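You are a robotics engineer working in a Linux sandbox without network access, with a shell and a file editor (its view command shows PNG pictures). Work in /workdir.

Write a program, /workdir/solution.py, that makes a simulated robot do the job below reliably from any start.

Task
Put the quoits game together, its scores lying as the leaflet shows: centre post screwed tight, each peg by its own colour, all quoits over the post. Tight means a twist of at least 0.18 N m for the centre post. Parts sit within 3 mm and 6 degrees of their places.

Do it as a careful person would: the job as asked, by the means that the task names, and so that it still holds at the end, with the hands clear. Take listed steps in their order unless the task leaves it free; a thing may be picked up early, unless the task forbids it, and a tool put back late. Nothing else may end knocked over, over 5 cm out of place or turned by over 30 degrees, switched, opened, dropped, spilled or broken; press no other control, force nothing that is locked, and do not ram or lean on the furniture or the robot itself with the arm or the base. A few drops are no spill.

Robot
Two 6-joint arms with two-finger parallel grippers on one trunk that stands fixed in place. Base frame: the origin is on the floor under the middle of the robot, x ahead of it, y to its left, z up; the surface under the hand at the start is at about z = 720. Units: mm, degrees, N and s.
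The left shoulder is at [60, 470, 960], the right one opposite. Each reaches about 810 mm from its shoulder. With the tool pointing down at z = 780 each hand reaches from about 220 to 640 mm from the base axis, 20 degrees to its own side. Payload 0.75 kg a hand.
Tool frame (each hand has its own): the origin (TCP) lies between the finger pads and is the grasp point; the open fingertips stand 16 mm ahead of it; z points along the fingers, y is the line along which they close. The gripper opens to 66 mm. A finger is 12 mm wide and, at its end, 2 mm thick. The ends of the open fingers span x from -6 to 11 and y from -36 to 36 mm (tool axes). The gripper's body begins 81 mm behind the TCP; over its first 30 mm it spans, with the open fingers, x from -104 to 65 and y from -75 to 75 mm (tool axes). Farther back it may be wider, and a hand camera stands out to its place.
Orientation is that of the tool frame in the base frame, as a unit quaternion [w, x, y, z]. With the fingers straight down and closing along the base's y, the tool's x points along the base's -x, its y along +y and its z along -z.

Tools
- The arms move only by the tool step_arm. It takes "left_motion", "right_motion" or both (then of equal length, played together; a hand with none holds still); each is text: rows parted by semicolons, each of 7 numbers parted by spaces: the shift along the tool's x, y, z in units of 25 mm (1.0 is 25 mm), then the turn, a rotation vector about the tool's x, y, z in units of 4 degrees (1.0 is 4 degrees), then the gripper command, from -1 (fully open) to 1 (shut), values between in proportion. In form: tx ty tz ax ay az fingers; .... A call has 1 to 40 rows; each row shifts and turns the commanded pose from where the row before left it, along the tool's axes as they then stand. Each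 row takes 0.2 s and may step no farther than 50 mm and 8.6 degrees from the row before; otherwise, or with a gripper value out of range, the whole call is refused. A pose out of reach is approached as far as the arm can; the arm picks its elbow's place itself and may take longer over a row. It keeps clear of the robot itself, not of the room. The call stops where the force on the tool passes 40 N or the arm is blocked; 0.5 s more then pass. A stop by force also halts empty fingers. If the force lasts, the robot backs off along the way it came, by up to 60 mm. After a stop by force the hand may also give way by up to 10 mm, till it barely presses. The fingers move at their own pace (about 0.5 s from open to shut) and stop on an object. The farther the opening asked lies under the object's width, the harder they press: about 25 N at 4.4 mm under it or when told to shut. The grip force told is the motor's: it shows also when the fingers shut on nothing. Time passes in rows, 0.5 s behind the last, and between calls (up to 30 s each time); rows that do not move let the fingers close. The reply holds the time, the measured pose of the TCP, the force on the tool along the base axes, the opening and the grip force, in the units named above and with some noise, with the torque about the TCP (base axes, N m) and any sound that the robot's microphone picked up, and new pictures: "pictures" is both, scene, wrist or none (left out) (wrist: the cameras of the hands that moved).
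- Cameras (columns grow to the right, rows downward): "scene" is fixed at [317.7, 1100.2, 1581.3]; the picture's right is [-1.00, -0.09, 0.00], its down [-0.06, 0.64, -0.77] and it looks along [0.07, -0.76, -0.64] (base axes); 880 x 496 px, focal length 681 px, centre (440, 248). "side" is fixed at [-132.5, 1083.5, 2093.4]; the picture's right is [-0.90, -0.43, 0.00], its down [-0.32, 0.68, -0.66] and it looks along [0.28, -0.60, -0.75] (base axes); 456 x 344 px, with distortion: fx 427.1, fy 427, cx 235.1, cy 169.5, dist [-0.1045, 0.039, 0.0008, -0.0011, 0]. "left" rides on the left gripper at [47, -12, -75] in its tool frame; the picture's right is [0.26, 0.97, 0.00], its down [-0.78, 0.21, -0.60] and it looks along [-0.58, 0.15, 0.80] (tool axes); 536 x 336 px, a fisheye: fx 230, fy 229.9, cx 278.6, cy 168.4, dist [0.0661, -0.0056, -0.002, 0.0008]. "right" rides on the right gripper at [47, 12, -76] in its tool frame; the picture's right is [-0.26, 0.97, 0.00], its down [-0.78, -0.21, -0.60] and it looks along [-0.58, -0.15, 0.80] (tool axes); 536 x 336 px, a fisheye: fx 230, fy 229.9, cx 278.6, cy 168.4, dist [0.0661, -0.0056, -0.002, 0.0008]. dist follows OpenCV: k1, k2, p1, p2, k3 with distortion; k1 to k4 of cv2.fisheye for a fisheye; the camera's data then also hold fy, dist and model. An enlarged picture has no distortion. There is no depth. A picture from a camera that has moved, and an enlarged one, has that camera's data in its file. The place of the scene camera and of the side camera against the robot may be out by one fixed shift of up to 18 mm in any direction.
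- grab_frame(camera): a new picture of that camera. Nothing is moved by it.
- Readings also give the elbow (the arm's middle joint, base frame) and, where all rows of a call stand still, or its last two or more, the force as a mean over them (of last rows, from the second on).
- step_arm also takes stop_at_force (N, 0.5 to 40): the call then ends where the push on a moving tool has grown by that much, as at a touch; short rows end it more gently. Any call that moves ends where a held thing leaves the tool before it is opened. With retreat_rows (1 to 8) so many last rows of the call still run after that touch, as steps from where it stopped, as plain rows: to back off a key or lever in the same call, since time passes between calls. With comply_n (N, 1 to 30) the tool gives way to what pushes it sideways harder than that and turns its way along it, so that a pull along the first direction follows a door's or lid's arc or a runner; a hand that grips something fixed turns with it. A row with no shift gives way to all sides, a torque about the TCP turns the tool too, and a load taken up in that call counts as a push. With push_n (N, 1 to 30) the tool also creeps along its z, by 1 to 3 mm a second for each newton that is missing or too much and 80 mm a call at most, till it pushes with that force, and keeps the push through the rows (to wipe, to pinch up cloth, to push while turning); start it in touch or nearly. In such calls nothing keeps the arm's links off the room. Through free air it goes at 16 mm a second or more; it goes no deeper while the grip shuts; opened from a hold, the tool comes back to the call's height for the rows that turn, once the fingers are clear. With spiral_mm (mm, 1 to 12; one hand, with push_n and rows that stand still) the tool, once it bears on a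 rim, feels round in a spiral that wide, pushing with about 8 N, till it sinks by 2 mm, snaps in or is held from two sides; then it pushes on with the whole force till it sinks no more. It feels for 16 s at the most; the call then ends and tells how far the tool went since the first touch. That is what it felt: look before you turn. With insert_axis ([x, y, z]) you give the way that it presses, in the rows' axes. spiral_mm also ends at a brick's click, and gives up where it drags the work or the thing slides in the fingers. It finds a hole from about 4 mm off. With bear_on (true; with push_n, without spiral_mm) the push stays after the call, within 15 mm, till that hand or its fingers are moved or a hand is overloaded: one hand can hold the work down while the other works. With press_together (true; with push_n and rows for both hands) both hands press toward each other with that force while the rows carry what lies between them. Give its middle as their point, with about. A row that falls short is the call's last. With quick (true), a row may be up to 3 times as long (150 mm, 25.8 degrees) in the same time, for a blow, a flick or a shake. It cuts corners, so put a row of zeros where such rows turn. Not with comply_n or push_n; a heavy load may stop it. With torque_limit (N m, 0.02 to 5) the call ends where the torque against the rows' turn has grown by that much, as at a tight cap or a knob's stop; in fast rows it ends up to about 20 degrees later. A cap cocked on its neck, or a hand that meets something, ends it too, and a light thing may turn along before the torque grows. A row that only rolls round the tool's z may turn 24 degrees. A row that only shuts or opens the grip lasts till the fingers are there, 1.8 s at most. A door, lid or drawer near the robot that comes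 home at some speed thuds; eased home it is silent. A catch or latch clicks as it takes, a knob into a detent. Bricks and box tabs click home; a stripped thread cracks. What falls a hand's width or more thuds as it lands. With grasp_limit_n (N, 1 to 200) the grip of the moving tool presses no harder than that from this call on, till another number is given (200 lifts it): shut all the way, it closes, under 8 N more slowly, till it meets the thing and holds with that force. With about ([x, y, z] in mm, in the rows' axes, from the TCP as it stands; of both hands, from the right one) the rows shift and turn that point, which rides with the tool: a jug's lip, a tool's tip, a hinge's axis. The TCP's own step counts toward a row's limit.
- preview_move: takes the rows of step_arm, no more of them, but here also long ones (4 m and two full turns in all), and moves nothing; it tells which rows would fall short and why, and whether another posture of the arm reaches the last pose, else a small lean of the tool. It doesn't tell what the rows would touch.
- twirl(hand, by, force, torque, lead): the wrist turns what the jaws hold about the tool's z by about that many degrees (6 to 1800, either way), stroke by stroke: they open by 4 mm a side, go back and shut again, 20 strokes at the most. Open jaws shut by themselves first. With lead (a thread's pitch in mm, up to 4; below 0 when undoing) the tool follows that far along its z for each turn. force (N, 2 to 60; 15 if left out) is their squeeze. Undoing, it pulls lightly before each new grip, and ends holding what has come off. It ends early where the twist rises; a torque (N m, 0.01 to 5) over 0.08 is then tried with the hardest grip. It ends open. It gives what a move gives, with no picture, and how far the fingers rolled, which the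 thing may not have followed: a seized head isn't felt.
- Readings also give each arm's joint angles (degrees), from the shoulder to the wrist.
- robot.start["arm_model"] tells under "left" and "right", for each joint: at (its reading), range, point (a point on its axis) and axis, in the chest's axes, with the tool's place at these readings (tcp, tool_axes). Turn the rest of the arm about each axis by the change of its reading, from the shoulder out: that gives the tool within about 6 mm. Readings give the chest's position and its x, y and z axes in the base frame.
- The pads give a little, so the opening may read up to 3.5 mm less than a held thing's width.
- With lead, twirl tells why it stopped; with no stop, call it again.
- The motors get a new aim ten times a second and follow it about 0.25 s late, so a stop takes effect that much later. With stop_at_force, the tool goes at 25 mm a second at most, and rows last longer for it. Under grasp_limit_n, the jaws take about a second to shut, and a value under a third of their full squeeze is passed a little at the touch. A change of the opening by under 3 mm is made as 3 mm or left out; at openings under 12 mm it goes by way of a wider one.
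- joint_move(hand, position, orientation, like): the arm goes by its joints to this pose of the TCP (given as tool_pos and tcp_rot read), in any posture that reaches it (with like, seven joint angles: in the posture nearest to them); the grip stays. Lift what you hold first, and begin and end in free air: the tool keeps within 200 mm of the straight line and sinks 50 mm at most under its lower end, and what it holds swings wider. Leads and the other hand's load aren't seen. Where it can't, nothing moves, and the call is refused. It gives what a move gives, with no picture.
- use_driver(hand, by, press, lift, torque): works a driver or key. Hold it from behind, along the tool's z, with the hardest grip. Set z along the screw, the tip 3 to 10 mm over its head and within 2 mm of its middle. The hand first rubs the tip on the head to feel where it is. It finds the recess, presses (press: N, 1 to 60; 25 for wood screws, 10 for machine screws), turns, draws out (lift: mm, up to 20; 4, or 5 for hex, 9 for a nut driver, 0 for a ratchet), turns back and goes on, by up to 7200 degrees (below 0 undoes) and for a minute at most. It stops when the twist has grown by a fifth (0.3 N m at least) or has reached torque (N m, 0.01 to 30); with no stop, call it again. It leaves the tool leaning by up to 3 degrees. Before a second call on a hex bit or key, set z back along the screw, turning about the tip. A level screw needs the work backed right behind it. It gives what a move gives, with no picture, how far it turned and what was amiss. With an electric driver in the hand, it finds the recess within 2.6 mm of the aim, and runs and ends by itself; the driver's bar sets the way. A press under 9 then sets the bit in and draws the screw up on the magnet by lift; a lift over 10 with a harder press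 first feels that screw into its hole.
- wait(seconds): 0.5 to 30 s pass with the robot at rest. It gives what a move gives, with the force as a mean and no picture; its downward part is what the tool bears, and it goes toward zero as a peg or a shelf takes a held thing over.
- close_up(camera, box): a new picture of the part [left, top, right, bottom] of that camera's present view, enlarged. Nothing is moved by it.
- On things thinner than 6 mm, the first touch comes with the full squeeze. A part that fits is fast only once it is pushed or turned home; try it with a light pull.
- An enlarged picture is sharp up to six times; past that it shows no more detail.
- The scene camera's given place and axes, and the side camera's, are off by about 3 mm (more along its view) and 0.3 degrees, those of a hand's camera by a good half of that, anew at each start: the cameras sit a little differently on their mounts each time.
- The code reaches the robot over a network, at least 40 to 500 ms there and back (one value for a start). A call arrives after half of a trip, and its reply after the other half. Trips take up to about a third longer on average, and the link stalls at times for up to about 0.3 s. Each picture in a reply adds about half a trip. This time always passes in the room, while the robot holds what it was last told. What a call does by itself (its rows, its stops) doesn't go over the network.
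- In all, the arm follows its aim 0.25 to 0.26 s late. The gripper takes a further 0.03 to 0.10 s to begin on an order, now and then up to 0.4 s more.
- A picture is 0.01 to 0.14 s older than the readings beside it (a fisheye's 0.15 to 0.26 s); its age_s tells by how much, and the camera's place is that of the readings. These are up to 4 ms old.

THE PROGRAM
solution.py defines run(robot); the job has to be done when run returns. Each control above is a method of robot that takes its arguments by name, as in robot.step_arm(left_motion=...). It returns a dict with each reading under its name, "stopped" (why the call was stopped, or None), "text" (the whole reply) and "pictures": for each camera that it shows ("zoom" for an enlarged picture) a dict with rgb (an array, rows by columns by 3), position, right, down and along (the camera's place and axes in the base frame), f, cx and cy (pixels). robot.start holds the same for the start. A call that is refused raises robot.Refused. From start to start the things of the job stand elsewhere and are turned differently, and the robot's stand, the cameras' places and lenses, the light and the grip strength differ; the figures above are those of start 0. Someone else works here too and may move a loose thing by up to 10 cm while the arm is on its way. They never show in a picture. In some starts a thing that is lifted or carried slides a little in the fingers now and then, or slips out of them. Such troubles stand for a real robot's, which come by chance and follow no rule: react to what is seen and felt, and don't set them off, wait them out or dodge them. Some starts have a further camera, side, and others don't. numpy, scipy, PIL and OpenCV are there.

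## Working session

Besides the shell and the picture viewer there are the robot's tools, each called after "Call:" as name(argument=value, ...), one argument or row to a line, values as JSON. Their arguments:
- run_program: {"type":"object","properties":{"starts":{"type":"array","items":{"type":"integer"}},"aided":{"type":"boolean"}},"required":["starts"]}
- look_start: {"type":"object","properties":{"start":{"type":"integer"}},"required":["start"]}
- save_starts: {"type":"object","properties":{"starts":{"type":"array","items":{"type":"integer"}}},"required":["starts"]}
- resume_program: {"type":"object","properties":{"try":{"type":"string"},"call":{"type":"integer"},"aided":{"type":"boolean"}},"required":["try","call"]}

Start 0 reads:
clock: 0.0
left_tool_pos: [347.4, 232.3, 1041.6]
left_tcp_rot: [-0.01, 0.001, 1.0, 0.007]
left_contact_force: [-0.4, 0.5, 0.6]
left_ft_torque: [0.03, 0.03, 0.0]
left_width: 66.0
left_grip_force: 0.2
left_joint angles: [39.5, 3.6, 0.0, 89.2, 0.1, 88.6, 39.3]
left_elbow: [119.9, 420.0, 1256.0]
right_tool_pos: [346.0, -63.7, 1006.2]
right_tcp_rot: [-0.007, -0.004, 1.0, -0.009]
right_contact_force: [0.0, 0.4, -0.6]
right_ft_torque: [0.01, 0.02, -0.02]
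right_width: 66.0
right_grip_force: 0.0
right_joint angles: [54.8, 30.1, 0.0, 56.9, 0.1, 94.4, 54.4]
right_elbow: [175.9, -304.9, 1190.0]
chest position: [0.1, -0.1, 960.2]
chest axes: [[1.0, 0.0, 0.0], [0.0, 1.0, 0.0], [0.0, 0.0, 1.0]]
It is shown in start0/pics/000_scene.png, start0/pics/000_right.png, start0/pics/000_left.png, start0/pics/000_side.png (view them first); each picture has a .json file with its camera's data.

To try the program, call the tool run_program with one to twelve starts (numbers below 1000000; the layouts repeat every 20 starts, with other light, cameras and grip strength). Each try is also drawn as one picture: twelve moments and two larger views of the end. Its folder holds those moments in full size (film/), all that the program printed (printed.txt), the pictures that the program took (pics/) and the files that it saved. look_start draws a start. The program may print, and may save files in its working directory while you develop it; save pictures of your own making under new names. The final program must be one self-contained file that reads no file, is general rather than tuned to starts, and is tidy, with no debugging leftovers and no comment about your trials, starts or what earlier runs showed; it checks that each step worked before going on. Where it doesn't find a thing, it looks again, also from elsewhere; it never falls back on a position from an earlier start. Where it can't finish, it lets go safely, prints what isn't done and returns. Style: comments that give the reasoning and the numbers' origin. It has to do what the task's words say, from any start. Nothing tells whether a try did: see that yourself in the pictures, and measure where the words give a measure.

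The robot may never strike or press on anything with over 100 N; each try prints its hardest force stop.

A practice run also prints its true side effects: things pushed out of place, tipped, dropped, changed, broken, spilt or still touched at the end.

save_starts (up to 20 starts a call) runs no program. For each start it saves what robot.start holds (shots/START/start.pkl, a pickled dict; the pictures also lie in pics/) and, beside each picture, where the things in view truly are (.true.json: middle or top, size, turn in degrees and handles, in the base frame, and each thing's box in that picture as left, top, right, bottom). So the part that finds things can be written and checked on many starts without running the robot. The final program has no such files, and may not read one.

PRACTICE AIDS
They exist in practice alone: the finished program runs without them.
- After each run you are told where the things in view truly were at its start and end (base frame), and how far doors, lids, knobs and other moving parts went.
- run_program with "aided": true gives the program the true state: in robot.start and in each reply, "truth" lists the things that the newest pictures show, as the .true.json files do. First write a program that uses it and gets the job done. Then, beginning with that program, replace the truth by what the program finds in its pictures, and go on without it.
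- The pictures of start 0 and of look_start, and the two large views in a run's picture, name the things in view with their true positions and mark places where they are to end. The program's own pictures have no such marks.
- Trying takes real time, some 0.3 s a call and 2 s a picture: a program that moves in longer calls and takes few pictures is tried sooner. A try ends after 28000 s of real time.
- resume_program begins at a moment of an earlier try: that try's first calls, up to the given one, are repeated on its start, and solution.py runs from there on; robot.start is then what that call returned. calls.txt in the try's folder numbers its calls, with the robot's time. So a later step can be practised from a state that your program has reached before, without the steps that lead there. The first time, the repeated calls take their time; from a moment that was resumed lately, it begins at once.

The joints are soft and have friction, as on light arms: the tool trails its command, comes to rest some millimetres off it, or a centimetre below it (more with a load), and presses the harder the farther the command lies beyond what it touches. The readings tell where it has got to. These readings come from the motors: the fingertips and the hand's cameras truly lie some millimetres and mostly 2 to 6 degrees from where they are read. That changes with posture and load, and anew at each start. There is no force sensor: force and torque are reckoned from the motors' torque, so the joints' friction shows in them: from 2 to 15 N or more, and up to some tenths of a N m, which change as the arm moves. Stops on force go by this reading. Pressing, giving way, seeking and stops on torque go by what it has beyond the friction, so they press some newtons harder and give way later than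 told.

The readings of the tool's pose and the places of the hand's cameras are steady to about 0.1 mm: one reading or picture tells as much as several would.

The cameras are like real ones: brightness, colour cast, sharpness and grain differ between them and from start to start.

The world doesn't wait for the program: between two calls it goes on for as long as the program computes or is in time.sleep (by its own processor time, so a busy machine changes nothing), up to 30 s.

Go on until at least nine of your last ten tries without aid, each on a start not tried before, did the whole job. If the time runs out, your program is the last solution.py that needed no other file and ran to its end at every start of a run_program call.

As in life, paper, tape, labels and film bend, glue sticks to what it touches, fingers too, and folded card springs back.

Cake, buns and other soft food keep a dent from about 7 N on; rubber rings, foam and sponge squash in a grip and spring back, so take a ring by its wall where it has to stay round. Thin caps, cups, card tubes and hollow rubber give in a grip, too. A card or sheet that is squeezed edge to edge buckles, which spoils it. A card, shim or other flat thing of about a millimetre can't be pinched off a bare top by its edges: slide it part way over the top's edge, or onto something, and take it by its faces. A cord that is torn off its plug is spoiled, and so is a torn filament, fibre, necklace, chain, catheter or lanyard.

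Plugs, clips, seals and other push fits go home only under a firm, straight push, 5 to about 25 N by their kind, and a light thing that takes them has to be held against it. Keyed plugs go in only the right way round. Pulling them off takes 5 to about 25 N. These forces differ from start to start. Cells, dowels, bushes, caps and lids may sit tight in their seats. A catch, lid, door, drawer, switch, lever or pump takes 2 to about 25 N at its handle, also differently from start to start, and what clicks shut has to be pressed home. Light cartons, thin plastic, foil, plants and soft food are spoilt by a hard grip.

```bash
cd /workdir; ls -laR . | head -50; cat start0/pics/*.json; nproc; free -g; python3 -V; pip list 2>/dev/null
```

```text
.:
total 16
drwxr-xr-x  4 agent agent 4096 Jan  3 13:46 .
drwxr-xr-x 22 root  root  4096 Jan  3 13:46 ..
drwxr-xr-x  2 agent agent 4096 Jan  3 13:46 pics
drwxr-xr-x  3 agent agent 4096 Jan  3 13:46 start0

./pics:
total 8
drwxr-xr-x 2 agent agent 4096 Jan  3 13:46 .
drwxr-xr-x 4 agent agent 4096 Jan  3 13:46 ..

./start0:
total 12
drwxr-xr-x 3 agent agent 4096 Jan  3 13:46 .
drwxr-xr-x 4 agent agent 4096 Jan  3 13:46 ..
drwxr-xr-x 2 agent agent 4096 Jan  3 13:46 pics

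./start0/pics:
total 1444
drwxr-xr-x 2 agent agent   4096 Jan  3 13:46 .
drwxr-xr-x 3 agent agent   4096 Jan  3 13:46 ..
-rw-r--r-- 1 agent agent    272 Jan  1  1970 000_left.json
-rw-r--r-- 1 agent agent 293468 Jan  1  1970 000_left.png
-rw-r--r-- 1 agent agent    270 Jan  1  1970 000_right.json
-rw-r--r-- 1 agent agent 296734 Jan  1  1970 000_right.png
-rw-r--r-- 1 agent agent    197 Jan  1  1970 000_scene.json
-rw-r--r-- 1 agent agent 598110 Jan  1  1970 000_scene.png
-rw-r--r-- 1 agent agent    277 Jan  1  1970 000_side.json
-rw-r--r-- 1 agent agent 254541 Jan  1  1970 000_side.png
{"position": [302.3, 218.4, 1117.0], "right": [-0.2532, 0.9672, 0.0182], "down": [0.7876, 0.1951, 0.5845], "along": [0.5619, 0.1624, -0.8111], "f": 230.0, "cx": 278.6, "cy": 168.4, "fy": 229.9, "dist": [0.0661, -0.0056, -0.002, 0.0008], "model": "fisheye", "age_s": 0.212}{"position": [299.4, -49.9, 1082.7], "right": [0.2501, 0.968, -0.021], "down": [0.7854, -0.19, 0.5891], "along": [0.5662, -0.1638, -0.8078], "f": 230.0, "cx": 278.6, "cy": 168.4, "fy": 229.9, "dist": [0.0661, -0.0056, -0.002, 0.0008], "model": "fisheye", "age_s": 0.233}{"position": [317.7, 1100.2, 1581.3], "right": [-0.9961, -0.0886, 0.0], "down": [-0.057, 0.6411, -0.7653], "along": [0.0678, -0.7623, -0.6436], "f": 681.4, "cx": 440.0, "cy": 248.0, "age_s": 0.094}{"position": [-132.5, 1083.5, 2093.4], "right": [-0.9042, -0.4271, 0.0], "down": [-0.3196, 0.6766, -0.6633], "along": [0.2833, -0.5998, -0.7483], "f": 427.1, "cx": 235.1, "cy": 169.5, "fy": 427.0, "dist": [-0.1045, 0.039, 0.0008, -0.0011, 0], "model": "radial", "age_s": 0.065}2
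               total        used        free      shared  buff/cache   available
Mem:               3           0           3           0           0           3
Swap:              0           0           0
Python 3.13.15
```

View /workdir/start0/pics/000_scene.png

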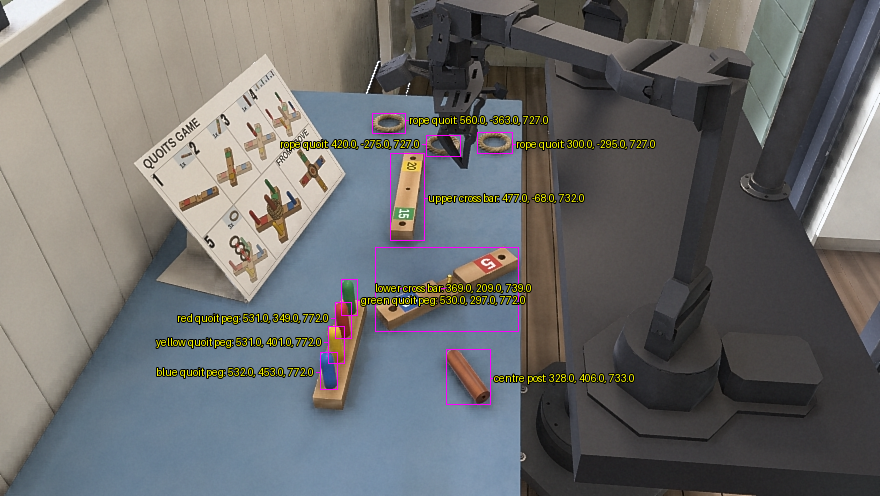

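View /workdir/start0/pics/000_right.png

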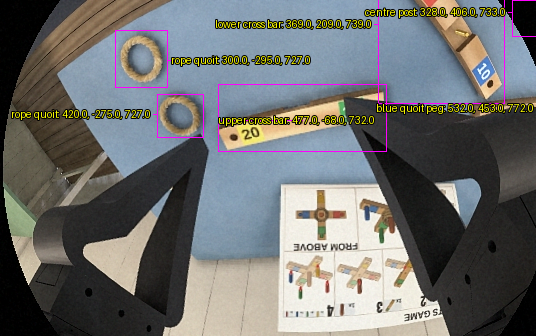

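View /workdir/start0/pics/000_left.png

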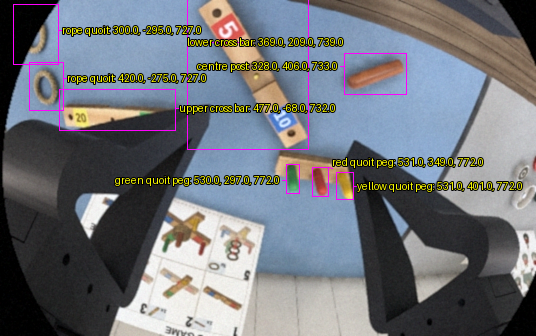

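View /workdir/start0/pics/000_side.png

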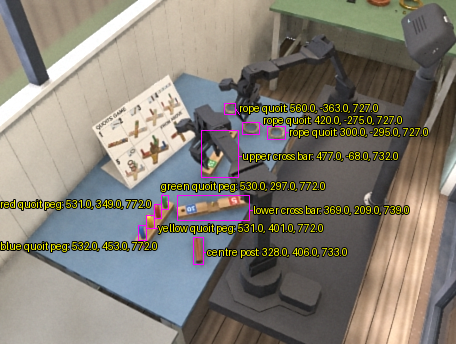

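Call:
save_starts(
  starts=[0,1,2,3,4,5,6,7,8,9,10,11,12,13,14,15,16,17,18,19],
)

```text
shots/0: start.pkl, pics/000_scene.true.json, pics/000_right.true.json, pics/000_left.true.json, pics/000_side.true.json
shots/1: start.pkl, pics/000_scene.true.json, pics/000_right.true.json, pics/000_left.true.json, pics/000_side.true.json
shots/2: start.pkl, pics/000_scene.true.json, pics/000_right.true.json, pics/000_left.true.json, pics/000_side.true.json
shots/3: start.pkl, pics/000_scene.true.json, pics/000_right.true.json, pics/000_left.true.json, pics/000_side.true.json
shots/4: start.pkl, pics/000_scene.true.json, pics/000_right.true.json, pics/000_left.true.json, pics/000_side.true.json
shots/5: start.pkl, pics/000_scene.true.json, pics/000_right.true.json, pics/000_left.true.json, pics/000_side.true.json
shots/6: start.pkl, pics/000_scene.true.json, pics/000_right.true.json, pics/000_left.true.json, pics/000_side.true.json
shots/7: start.pkl, pics/000_scene.true.json, pics/000_right.true.json, pics/000_left.true.json, pics/000_side.true.json
shots/8: start.pkl, pics/000_scene.true.json, pics/000_right.true.json, pics/000_left.true.json, pics/000_side.true.json
shots/9: start.pkl, pics/000_scene.true.json, pics/000_right.true.json, pics/000_left.true.json, pics/000_side.true.json
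shots/10: start.pkl, pics/000_scene.true.json, pics/000_right.true.json, pics/000_left.true.json, pics/000_side.true.json
shots/11: start.pkl, pics/000_scene.true.json, pics/000_right.true.json, pics/000_left.true.json, pics/000_side.true.json
shots/12: start.pkl, pics/000_scene.true.json, pics/000_right.true.json, pics/000_left.true.json, pics/000_side.true.json
shots/13: start.pkl, pics/000_scene.true.json, pics/000_right.true.json, pics/000_left.true.json, pics/000_side.true.json
shots/14: start.pkl, pics/000_scene.true.json, pics/000_right.true.json, pics/000_left.true.json, pics/000_side.true.json
shots/15: start.pkl, pics/000_scene.true.json, pics/000_right.true.json, pics/000_left.true.json, pics/000_side.true.json
shots/16: start.pkl, pics/000_scene.true.json, pics/000_right.true.json, pics/000_left.true.json, pics/000_side.true.json
shots/17: start.pkl, pics/000_scene.true.json, pics/000_right.true.json, pics/000_left.true.json, pics/000_side.true.json
shots/18: start.pkl, pics/000_scene.true.json, pics/000_right.true.json, pics/000_left.true.json, pics/000_side.true.json
shots/19: start.pkl, pics/000_scene.true.json, pics/000_right.true.json, pics/000_left.true.json, pics/000_side.true.json
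```

```bash
cd /workdir; python3 -c "
import numpy, scipy, cv2, PIL; print(numpy.__version__, scipy.__version__, cv2.__version__, PIL.__version__)
"; python3 -c "import matplotlib" ; ls -R shots | head -40
```

```text
2.3.5 1.16.1 4.12.0 12.3.0
shots:
0
1
10
11
12
13
14
15
16
17
18
19
2
3
4
5
6
7
8
9

shots/0:
pics
start.pkl

shots/0/pics:
000_left.json
000_left.png
000_left.true.json
000_right.json
000_right.png
000_right.true.json
000_scene.json
000_scene.png
000_scene.true.json
000_side.json
000_side.png
000_side.true.json

Traceback (most recent call last):
  File "<string>", line 1, in <module>
    import matplotlib
ModuleNotFoundError: No module named 'matplotlib'
```

```bash
cd /workdir; cat shots/0/pics/000_scene.true.json; echo; python3 -c "
import pickle
s=pickle.load(open('shots/0/start.pkl','rb'))
for k,v in s.items():
    if k=='pictures':
        for c,p in v.items(): print(c,{kk:(vv.shape if kk=='rgb' else vv) for kk,vv in p.items()})
    else: print(k,repr(v))
"
```

```text
{"time_s": 0.0, "things": [{"name": "lower cross bar", "centre": [369.0, 209.0, 739.0], "size": [280.0, 44.0, 38.0], "yaw": 39.0, "tilt": 0, "foot_top_z": [720.0, 758.0], "box": [375, 247, 518, 331]}, {"name": "upper cross bar", "centre": [477.0, -68.0, 732.0], "size": [280.0, 44.0, 24.0], "yaw": 92.0, "tilt": 0, "foot_top_z": [720.0, 744.0], "box": [390, 153, 424, 240]}, {"name": "red quoit peg", "centre": [531.0, 349.0, 772.0], "size": [20.0, 20.0, 86.0], "yaw": -91.0, "tilt": 0, "foot_top_z": [729.0, 815.0], "box": [335, 302, 351, 338]}, {"name": "blue quoit peg", "centre": [532.0, 453.0, 772.0], "size": [20.0, 20.0, 86.0], "yaw": -91.0, "tilt": 0, "foot_top_z": [729.0, 815.0], "box": [320, 352, 337, 389]}, {"name": "green quoit peg", "centre": [530.0, 297.0, 772.0], "size": [20.0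, 20.0, 86.0], "yaw": -91.0, "tilt": 0, "foot_top_z": [729.0, 815.0], "box": [341, 279, 357, 315]}, {"name": "yellow quoit peg", "centre": [531.0, 401.0, 772.0], "size": [20.0, 20.0, 86.0], "yaw": -91.0, "tilt": 0, "foot_top_z": [729.0, 815.0], "box": [328, 326, 344, 363]}, {"name": "rope quoit", "centre": [300.0, -295.0, 727.0], "size": [82.0, 82.0, 14.0], "yaw": -121.0, "tilt": 0, "foot_top_z": [720.0, 734.0], "box": [477, 132, 512, 153]}, {"name": "rope quoit", "centre": [420.0, -275.0, 727.0], "size": [82.0, 82.0, 14.0], "yaw": -90.0, "tilt": 0, "foot_top_z": [720.0, 734.0], "box": [426, 135, 460, 156]}, {"name": "rope quoit", "centre": [560.0, -363.0, 727.0], "size": [82.0, 82.0, 14.0], "yaw": 111.0, "tilt": 0, "foot_top_z": [720.0, 734.0], "box": [372, 113, 405, 133]}, {"name": "centre post", "centre": [328.0, 406.0, 733.0], "size": [26.0, 26.0, 103.0], "yaw": 123.0, "tilt": 90, "foot_top_z": [720.0, 746.0], "box": [446, 349, 490, 404]}]}
stopped None
text 'clock: 0.0\nleft_tool_pos: [347.4, 232.3, 1041.6]\nleft_tcp_rot: [-0.01, 0.001, 1.0, 0.007]\nleft_contact_force: [-0.4, 0.5, 0.6]\nleft_ft_torque: [0.03, 0.03, 0.0]\nleft_width: 66.0\nleft_grip_force: 0.2\nleft_joint angles: [39.5, 3.6, 0.0, 89.2, 0.1, 88.6, 39.3]\nleft_elbow: [119.9, 420.0, 1256.0]\nright_tool_pos: [346.0, -63.7, 1006.2]\nright_tcp_rot: [-0.007, -0.004, 1.0, -0.009]\nright_contact_force: [0.0, 0.4, -0.6]\nright_ft_torque: [0.01, 0.02, -0.02]\nright_width: 66.0\nright_grip_force: 0.0\nright_joint angles: [54.8, 30.1, 0.0, 56.9, 0.1, 94.4, 54.4]\nright_elbow: [175.9, -304.9, 1190.0]\nchest position: [0.1, -0.1, 960.2]\nchest axes: [[1.0, 0.0, 0.0], [0.0, 1.0, 0.0], [0.0, 0.0, 1.0]]'
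clock 0.0
left_tool_pos [347.4, 232.3, 1041.6]
left_tcp_rot [-0.01, 0.001, 1.0, 0.007]
left_contact_force [-0.4, 0.5, 0.6]
left_ft_torque [0.03, 0.03, 0.0]
left_width 66.0
left_grip_force 0.2
left_joint angles [39.5, 3.6, 0.0, 89.2, 0.1, 88.6, 39.3]
left_elbow [119.9, 420.0, 1256.0]
right_tool_pos [346.0, -63.7, 1006.2]
right_tcp_rot [-0.007, -0.004, 1.0, -0.009]
right_contact_force [0.0, 0.4, -0.6]
right_ft_torque [0.01, 0.02, -0.02]
right_width 66.0
right_grip_force 0.0
right_joint angles [54.8, 30.1, 0.0, 56.9, 0.1, 94.4, 54.4]
right_elbow [175.9, -304.9, 1190.0]
chest position [0.1, -0.1, 960.2]
chest axes [[1.0, 0.0, 0.0], [0.0, 1.0, 0.0], [0.0, 0.0, 1.0]]
scene {'position': array([ 317.7, 1100.2, 1581.3]), 'right': array([-0.9961, -0.0886,  0.    ]), 'down': array([-0.057 ,  0.6411, -0.7653]), 'along': array([ 0.0678, -0.7623, -0.6436]), 'f': 681.4, 'cx': 440.0, 'cy': 248.0, 'age_s': 0.094, 'rgb': (496, 880, 3)}
right {'position': array([ 299.4,  -49.9, 1082.7]), 'right': array([ 0.2501,  0.968 , -0.021 ]), 'down': array([ 0.7854, -0.19  ,  0.5891]), 'along': array([ 0.5662, -0.1638, -0.8078]), 'f': 230.0, 'cx': 278.6, 'cy': 168.4, 'fy': 229.9, 'dist': array([ 0.0661, -0.0056, -0.002 ,  0.0008]), 'model': 'fisheye', 'age_s': 0.233, 'rgb': (336, 536, 3)}
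left {'position': array([ 302.3,  218.4, 1117. ]), 'right': array([-0.2532,  0.9672,  0.0182]), 'down': array([0.7876, 0.1951, 0.5845]), 'along': array([ 0.5619,  0.1624, -0.8111]), 'f': 230.0, 'cx': 278.6, 'cy': 168.4, 'fy': 229.9, 'dist': array([ 0.0661, -0.0056, -0.002 ,  0.0008]), 'model': 'fisheye', 'age_s': 0.212, 'rgb': (336, 536, 3)}
side {'position': array([-132.5, 1083.5, 2093.4]), 'right': array([-0.9042, -0.4271,  0.    ]), 'down': array([-0.3196,  0.6766, -0.6633]), 'along': array([ 0.2833, -0.5998, -0.7483]), 'f': 427.1, 'cx': 235.1, 'cy': 169.5, 'fy': 427.0, 'dist': array([-0.1045,  0.039 ,  0.0008, -0.0011,  0.    ]), 'model': 'radial', 'age_s': 0.065, 'rgb': (344, 456, 3)}
arm_model {'left': {'at': [39.54, 3.55, 0.0, 89.22, 0.11, 88.57, 39.34], 'range': [[-175.0, 175.0], [-104.0, 70.0], [0.0, 0.0], [2.0, 178.0], [-175.0, 175.0], [-105.0, 126.0], [-175.0, 175.0]], 'point': [[60.0, 470.0, -48.0], [60.0, 470.0, 0.0], [60.0, 470.0, 0.0], [120.2, 420.3, 295.7], [274.2, 293.2, 286.1], [351.3, 229.6, 281.2], [349.2, 231.0, 176.5]], 'axis': [[0.0, 0.0, -1.0], [0.6366, 0.7712, 0.0], [0.0, 0.0, 0.0], [0.6366, 0.7712, 0.0], [-0.7703, 0.6358, 0.0483], [0.6365, 0.7713, -0.0019], [0.0193, -0.0134, 0.9997]], 'slides': [False, False, False, False, False, False, False], 'tcp': [347.5, 232.3, 81.5], 'tool_axes': [[-0.9998, 0.0025, 0.0185], [0.0027, 0.9999, 0.0133], [-0.0185, 0.0134, -0.9997]]}, 'right': {'at': [54.84, 30.06, 0.0, 56.89, 0.07, 94.41, 54.43], 'range': [[-175.0, 175.0], [-104.0, 70.0], [0.0, 0.0], [2.0, 178.0], [-175.0, 175.0], [-105.0, 126.0], [-175.0, 175.0]], 'point': [[60.0, -470.0, -48.1], [60.0, -470.0, 0.0], [60.0, -470.0, 0.0], [176.2, -305.0, 229.8], [291.2, -141.8, 240.5], [348.8, -60.1, 245.8], [347.2, -62.1, 141.1]], 'axis': [[0.0, 0.0, 1.0], [-0.8175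, 0.5759, 0.0], [0.0, 0.0, 0.0], [-0.8175, 0.5759, 0.0], [0.5751, 0.8163, 0.0533], [-0.8175, 0.5759, 0.0012], [-0.0147, -0.0187, -0.9997]], 'slides': [False, False, False, False, False, False, False], 'tcp': [345.9, -63.9, 46.1], 'tool_axes': [[-0.9999, -0.0062, 0.014], [-0.0065, 0.9998, -0.0186], [-0.0139, -0.0187, -0.9997]]}}
```

```bash
cd /workdir; mkdir -p v; python3 -c "
import pickle,cv2,numpy as np
for j in range(0,20,4):
    ims=[]
    for i in range(j,j+4):
        s=pickle.load(open(f'shots/{i}/start.pkl','rb'))
        im=s['pictures']['scene']['rgb'][:,:,::-1].copy()
        cv2.putText(im,str(i),(10,30),0,1,(0,255,255),2)
        ims.append(im)
        print(i,{c:p['rgb'].shape for c,p in s['pictures'].items()}, s['pictures']['scene']['position'], s['pictures']['scene']['f'],s['left_tool_pos'],s['right_tool_pos'])
    cv2.imwrite(f'v/m{j}.png',np.vstack([np.hstack(ims[:2]),np.hstack(ims[2:])]))
"
```

```text
0 {'scene': (496, 880, 3), 'right': (336, 536, 3), 'left': (336, 536, 3), 'side': (344, 456, 3)} [ 317.7 1100.2 1581.3] 681.4 [347.4, 232.3, 1041.6] [346.0, -63.7, 1006.2]
1 {'scene': (496, 880, 3), 'right': (336, 536, 3), 'left': (336, 536, 3), 'side': (344, 456, 3)} [-313.9 1296.7 1755.9] 681.4 [325.2, 138.2, 1022.5] [327.6, -132.6, 1033.3]
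2 {'scene': (496, 880, 3), 'right': (336, 536, 3), 'left': (336, 536, 3), 'side': (344, 456, 3)} [ 162.8  815.9 1403.2] 681.4 [361.5, 210.0, 1031.1] [391.1, -141.1, 956.3]
3 {'scene': (496, 880, 3), 'right': (336, 536, 3), 'left': (336, 536, 3), 'side': (344, 456, 3)} [ 195.6  763.  1425.3] 681.4 [334.2, 114.6, 1035.4] [403.0, -192.0, 983.2]
4 {'scene': (496, 880, 3), 'right': (336, 536, 3), 'left': (336, 536, 3), 'side': (344, 456, 3)} [-585.2  788.3 2205.4] 681.4 [458.4, 301.5, 1000.6] [350.2, -19.6, 988.6]
5 {'scene': (496, 880, 3), 'right': (336, 536, 3), 'left': (336, 536, 3), 'side': (344, 456, 3)} [ 777.6  434.9 1595. ] 571.6 [362.1, 286.5, 1025.7] [348.1, -48.1, 1012.8]
6 {'scene': (496, 880, 3), 'right': (336, 536, 3), 'left': (336, 536, 3), 'side': (344, 456, 3)} [  76.9  711.1 1330.9] 681.4 [323.4, 143.4, 1033.7] [324.0, -140.1, 1024.6]
7 {'scene': (496, 880, 3), 'right': (336, 536, 3), 'left': (336, 536, 3), 'side': (344, 456, 3)} [ 545.6 -626.8 1512.1] 500.1 [390.6, 285.5, 1051.3] [282.5, -49.8, 955.3]
8 {'scene': (496, 880, 3), 'right': (336, 536, 3), 'left': (336, 536, 3), 'side': (344, 456, 3)} [ 144.2  798.4 1414.1] 681.4 [447.8, 395.2, 1009.5] [346.9, -56.0, 1005.7]
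9 {'scene': (496, 880, 3), 'right': (336, 536, 3), 'left': (336, 536, 3), 'side': (344, 456, 3)} [ 142.9 1080.4 1835.9] 681.4 [354.6, 679.6, 962.6] [314.4, -161.1, 1050.1]
10 {'scene': (496, 880, 3), 'right': (336, 536, 3), 'left': (336, 536, 3), 'side': (344, 456, 3)} [ 122.9  727.  1833.4] 681.4 [375.2, 182.9, 969.4] [328.9, -128.3, 1044.5]
11 {'scene': (496, 880, 3), 'right': (336, 536, 3), 'left': (336, 536, 3), 'side': (344, 456, 3)} [ 379.4  963.5 1597.7] 681.4 [337.4, 104.5, 986.6] [317.9, -154.0, 1027.3]
12 {'scene': (496, 880, 3), 'right': (336, 536, 3), 'left': (336, 536, 3), 'side': (344, 456, 3)} [ 701.4  593.8 1562.2] 475.8 [335.5, 110.2, 1010.7] [370.3, -191.7, 992.0]
13 {'scene': (496, 880, 3), 'right': (336, 536, 3), 'left': (336, 536, 3), 'side': (344, 456, 3)} [ -19.1 1108.8 1538.4] 681.4 [422.0, 333.5, 1002.9] [285.1, -33.4, 1048.5]
14 {'scene': (496, 880, 3), 'right': (336, 536, 3), 'left': (336, 536, 3), 'side': (344, 456, 3)} [ 162.7  792.1 1352.7] 614.9 [364.1, 206.1, 1046.2] [339.4, -95.1, 1013.9]
15 {'scene': (496, 880, 3), 'right': (336, 536, 3), 'left': (336, 536, 3), 'side': (344, 456, 3)} [-188.1  981.5 2065.4] 681.4 [338.1, 104.6, 1023.1] [351.9, -225.1, 1059.7]
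16 {'scene': (496, 880, 3), 'right': (336, 536, 3), 'left': (336, 536, 3), 'side': (344, 456, 3)} [ 297.  -760.9 1424.2] 469.7 [421.6, 336.0, 964.5] [283.0, -48.4, 933.7]
17 {'scene': (496, 880, 3), 'right': (336, 536, 3), 'left': (336, 536, 3), 'side': (344, 456, 3)} [ 304.6 -693.5 1372.6] 500.8 [351.2, 282.4, 1023.0] [285.9, -33.9, 1040.4]
18 {'scene': (496, 880, 3), 'right': (336, 536, 3), 'left': (336, 536, 3), 'side': (344, 456, 3)} [  32.5  794.2 1813.3] 681.4 [369.9, 285.9, 983.1] [347.1, -45.4, 954.1]
19 {'scene': (496, 880, 3), 'right': (336, 536, 3), 'left': (336, 536, 3), 'side': (344, 456, 3)} [  72.3 -806.5 1856.7] 653.8 [402.5, 107.3, 958.1] [356.0, -216.9, 961.8]
```

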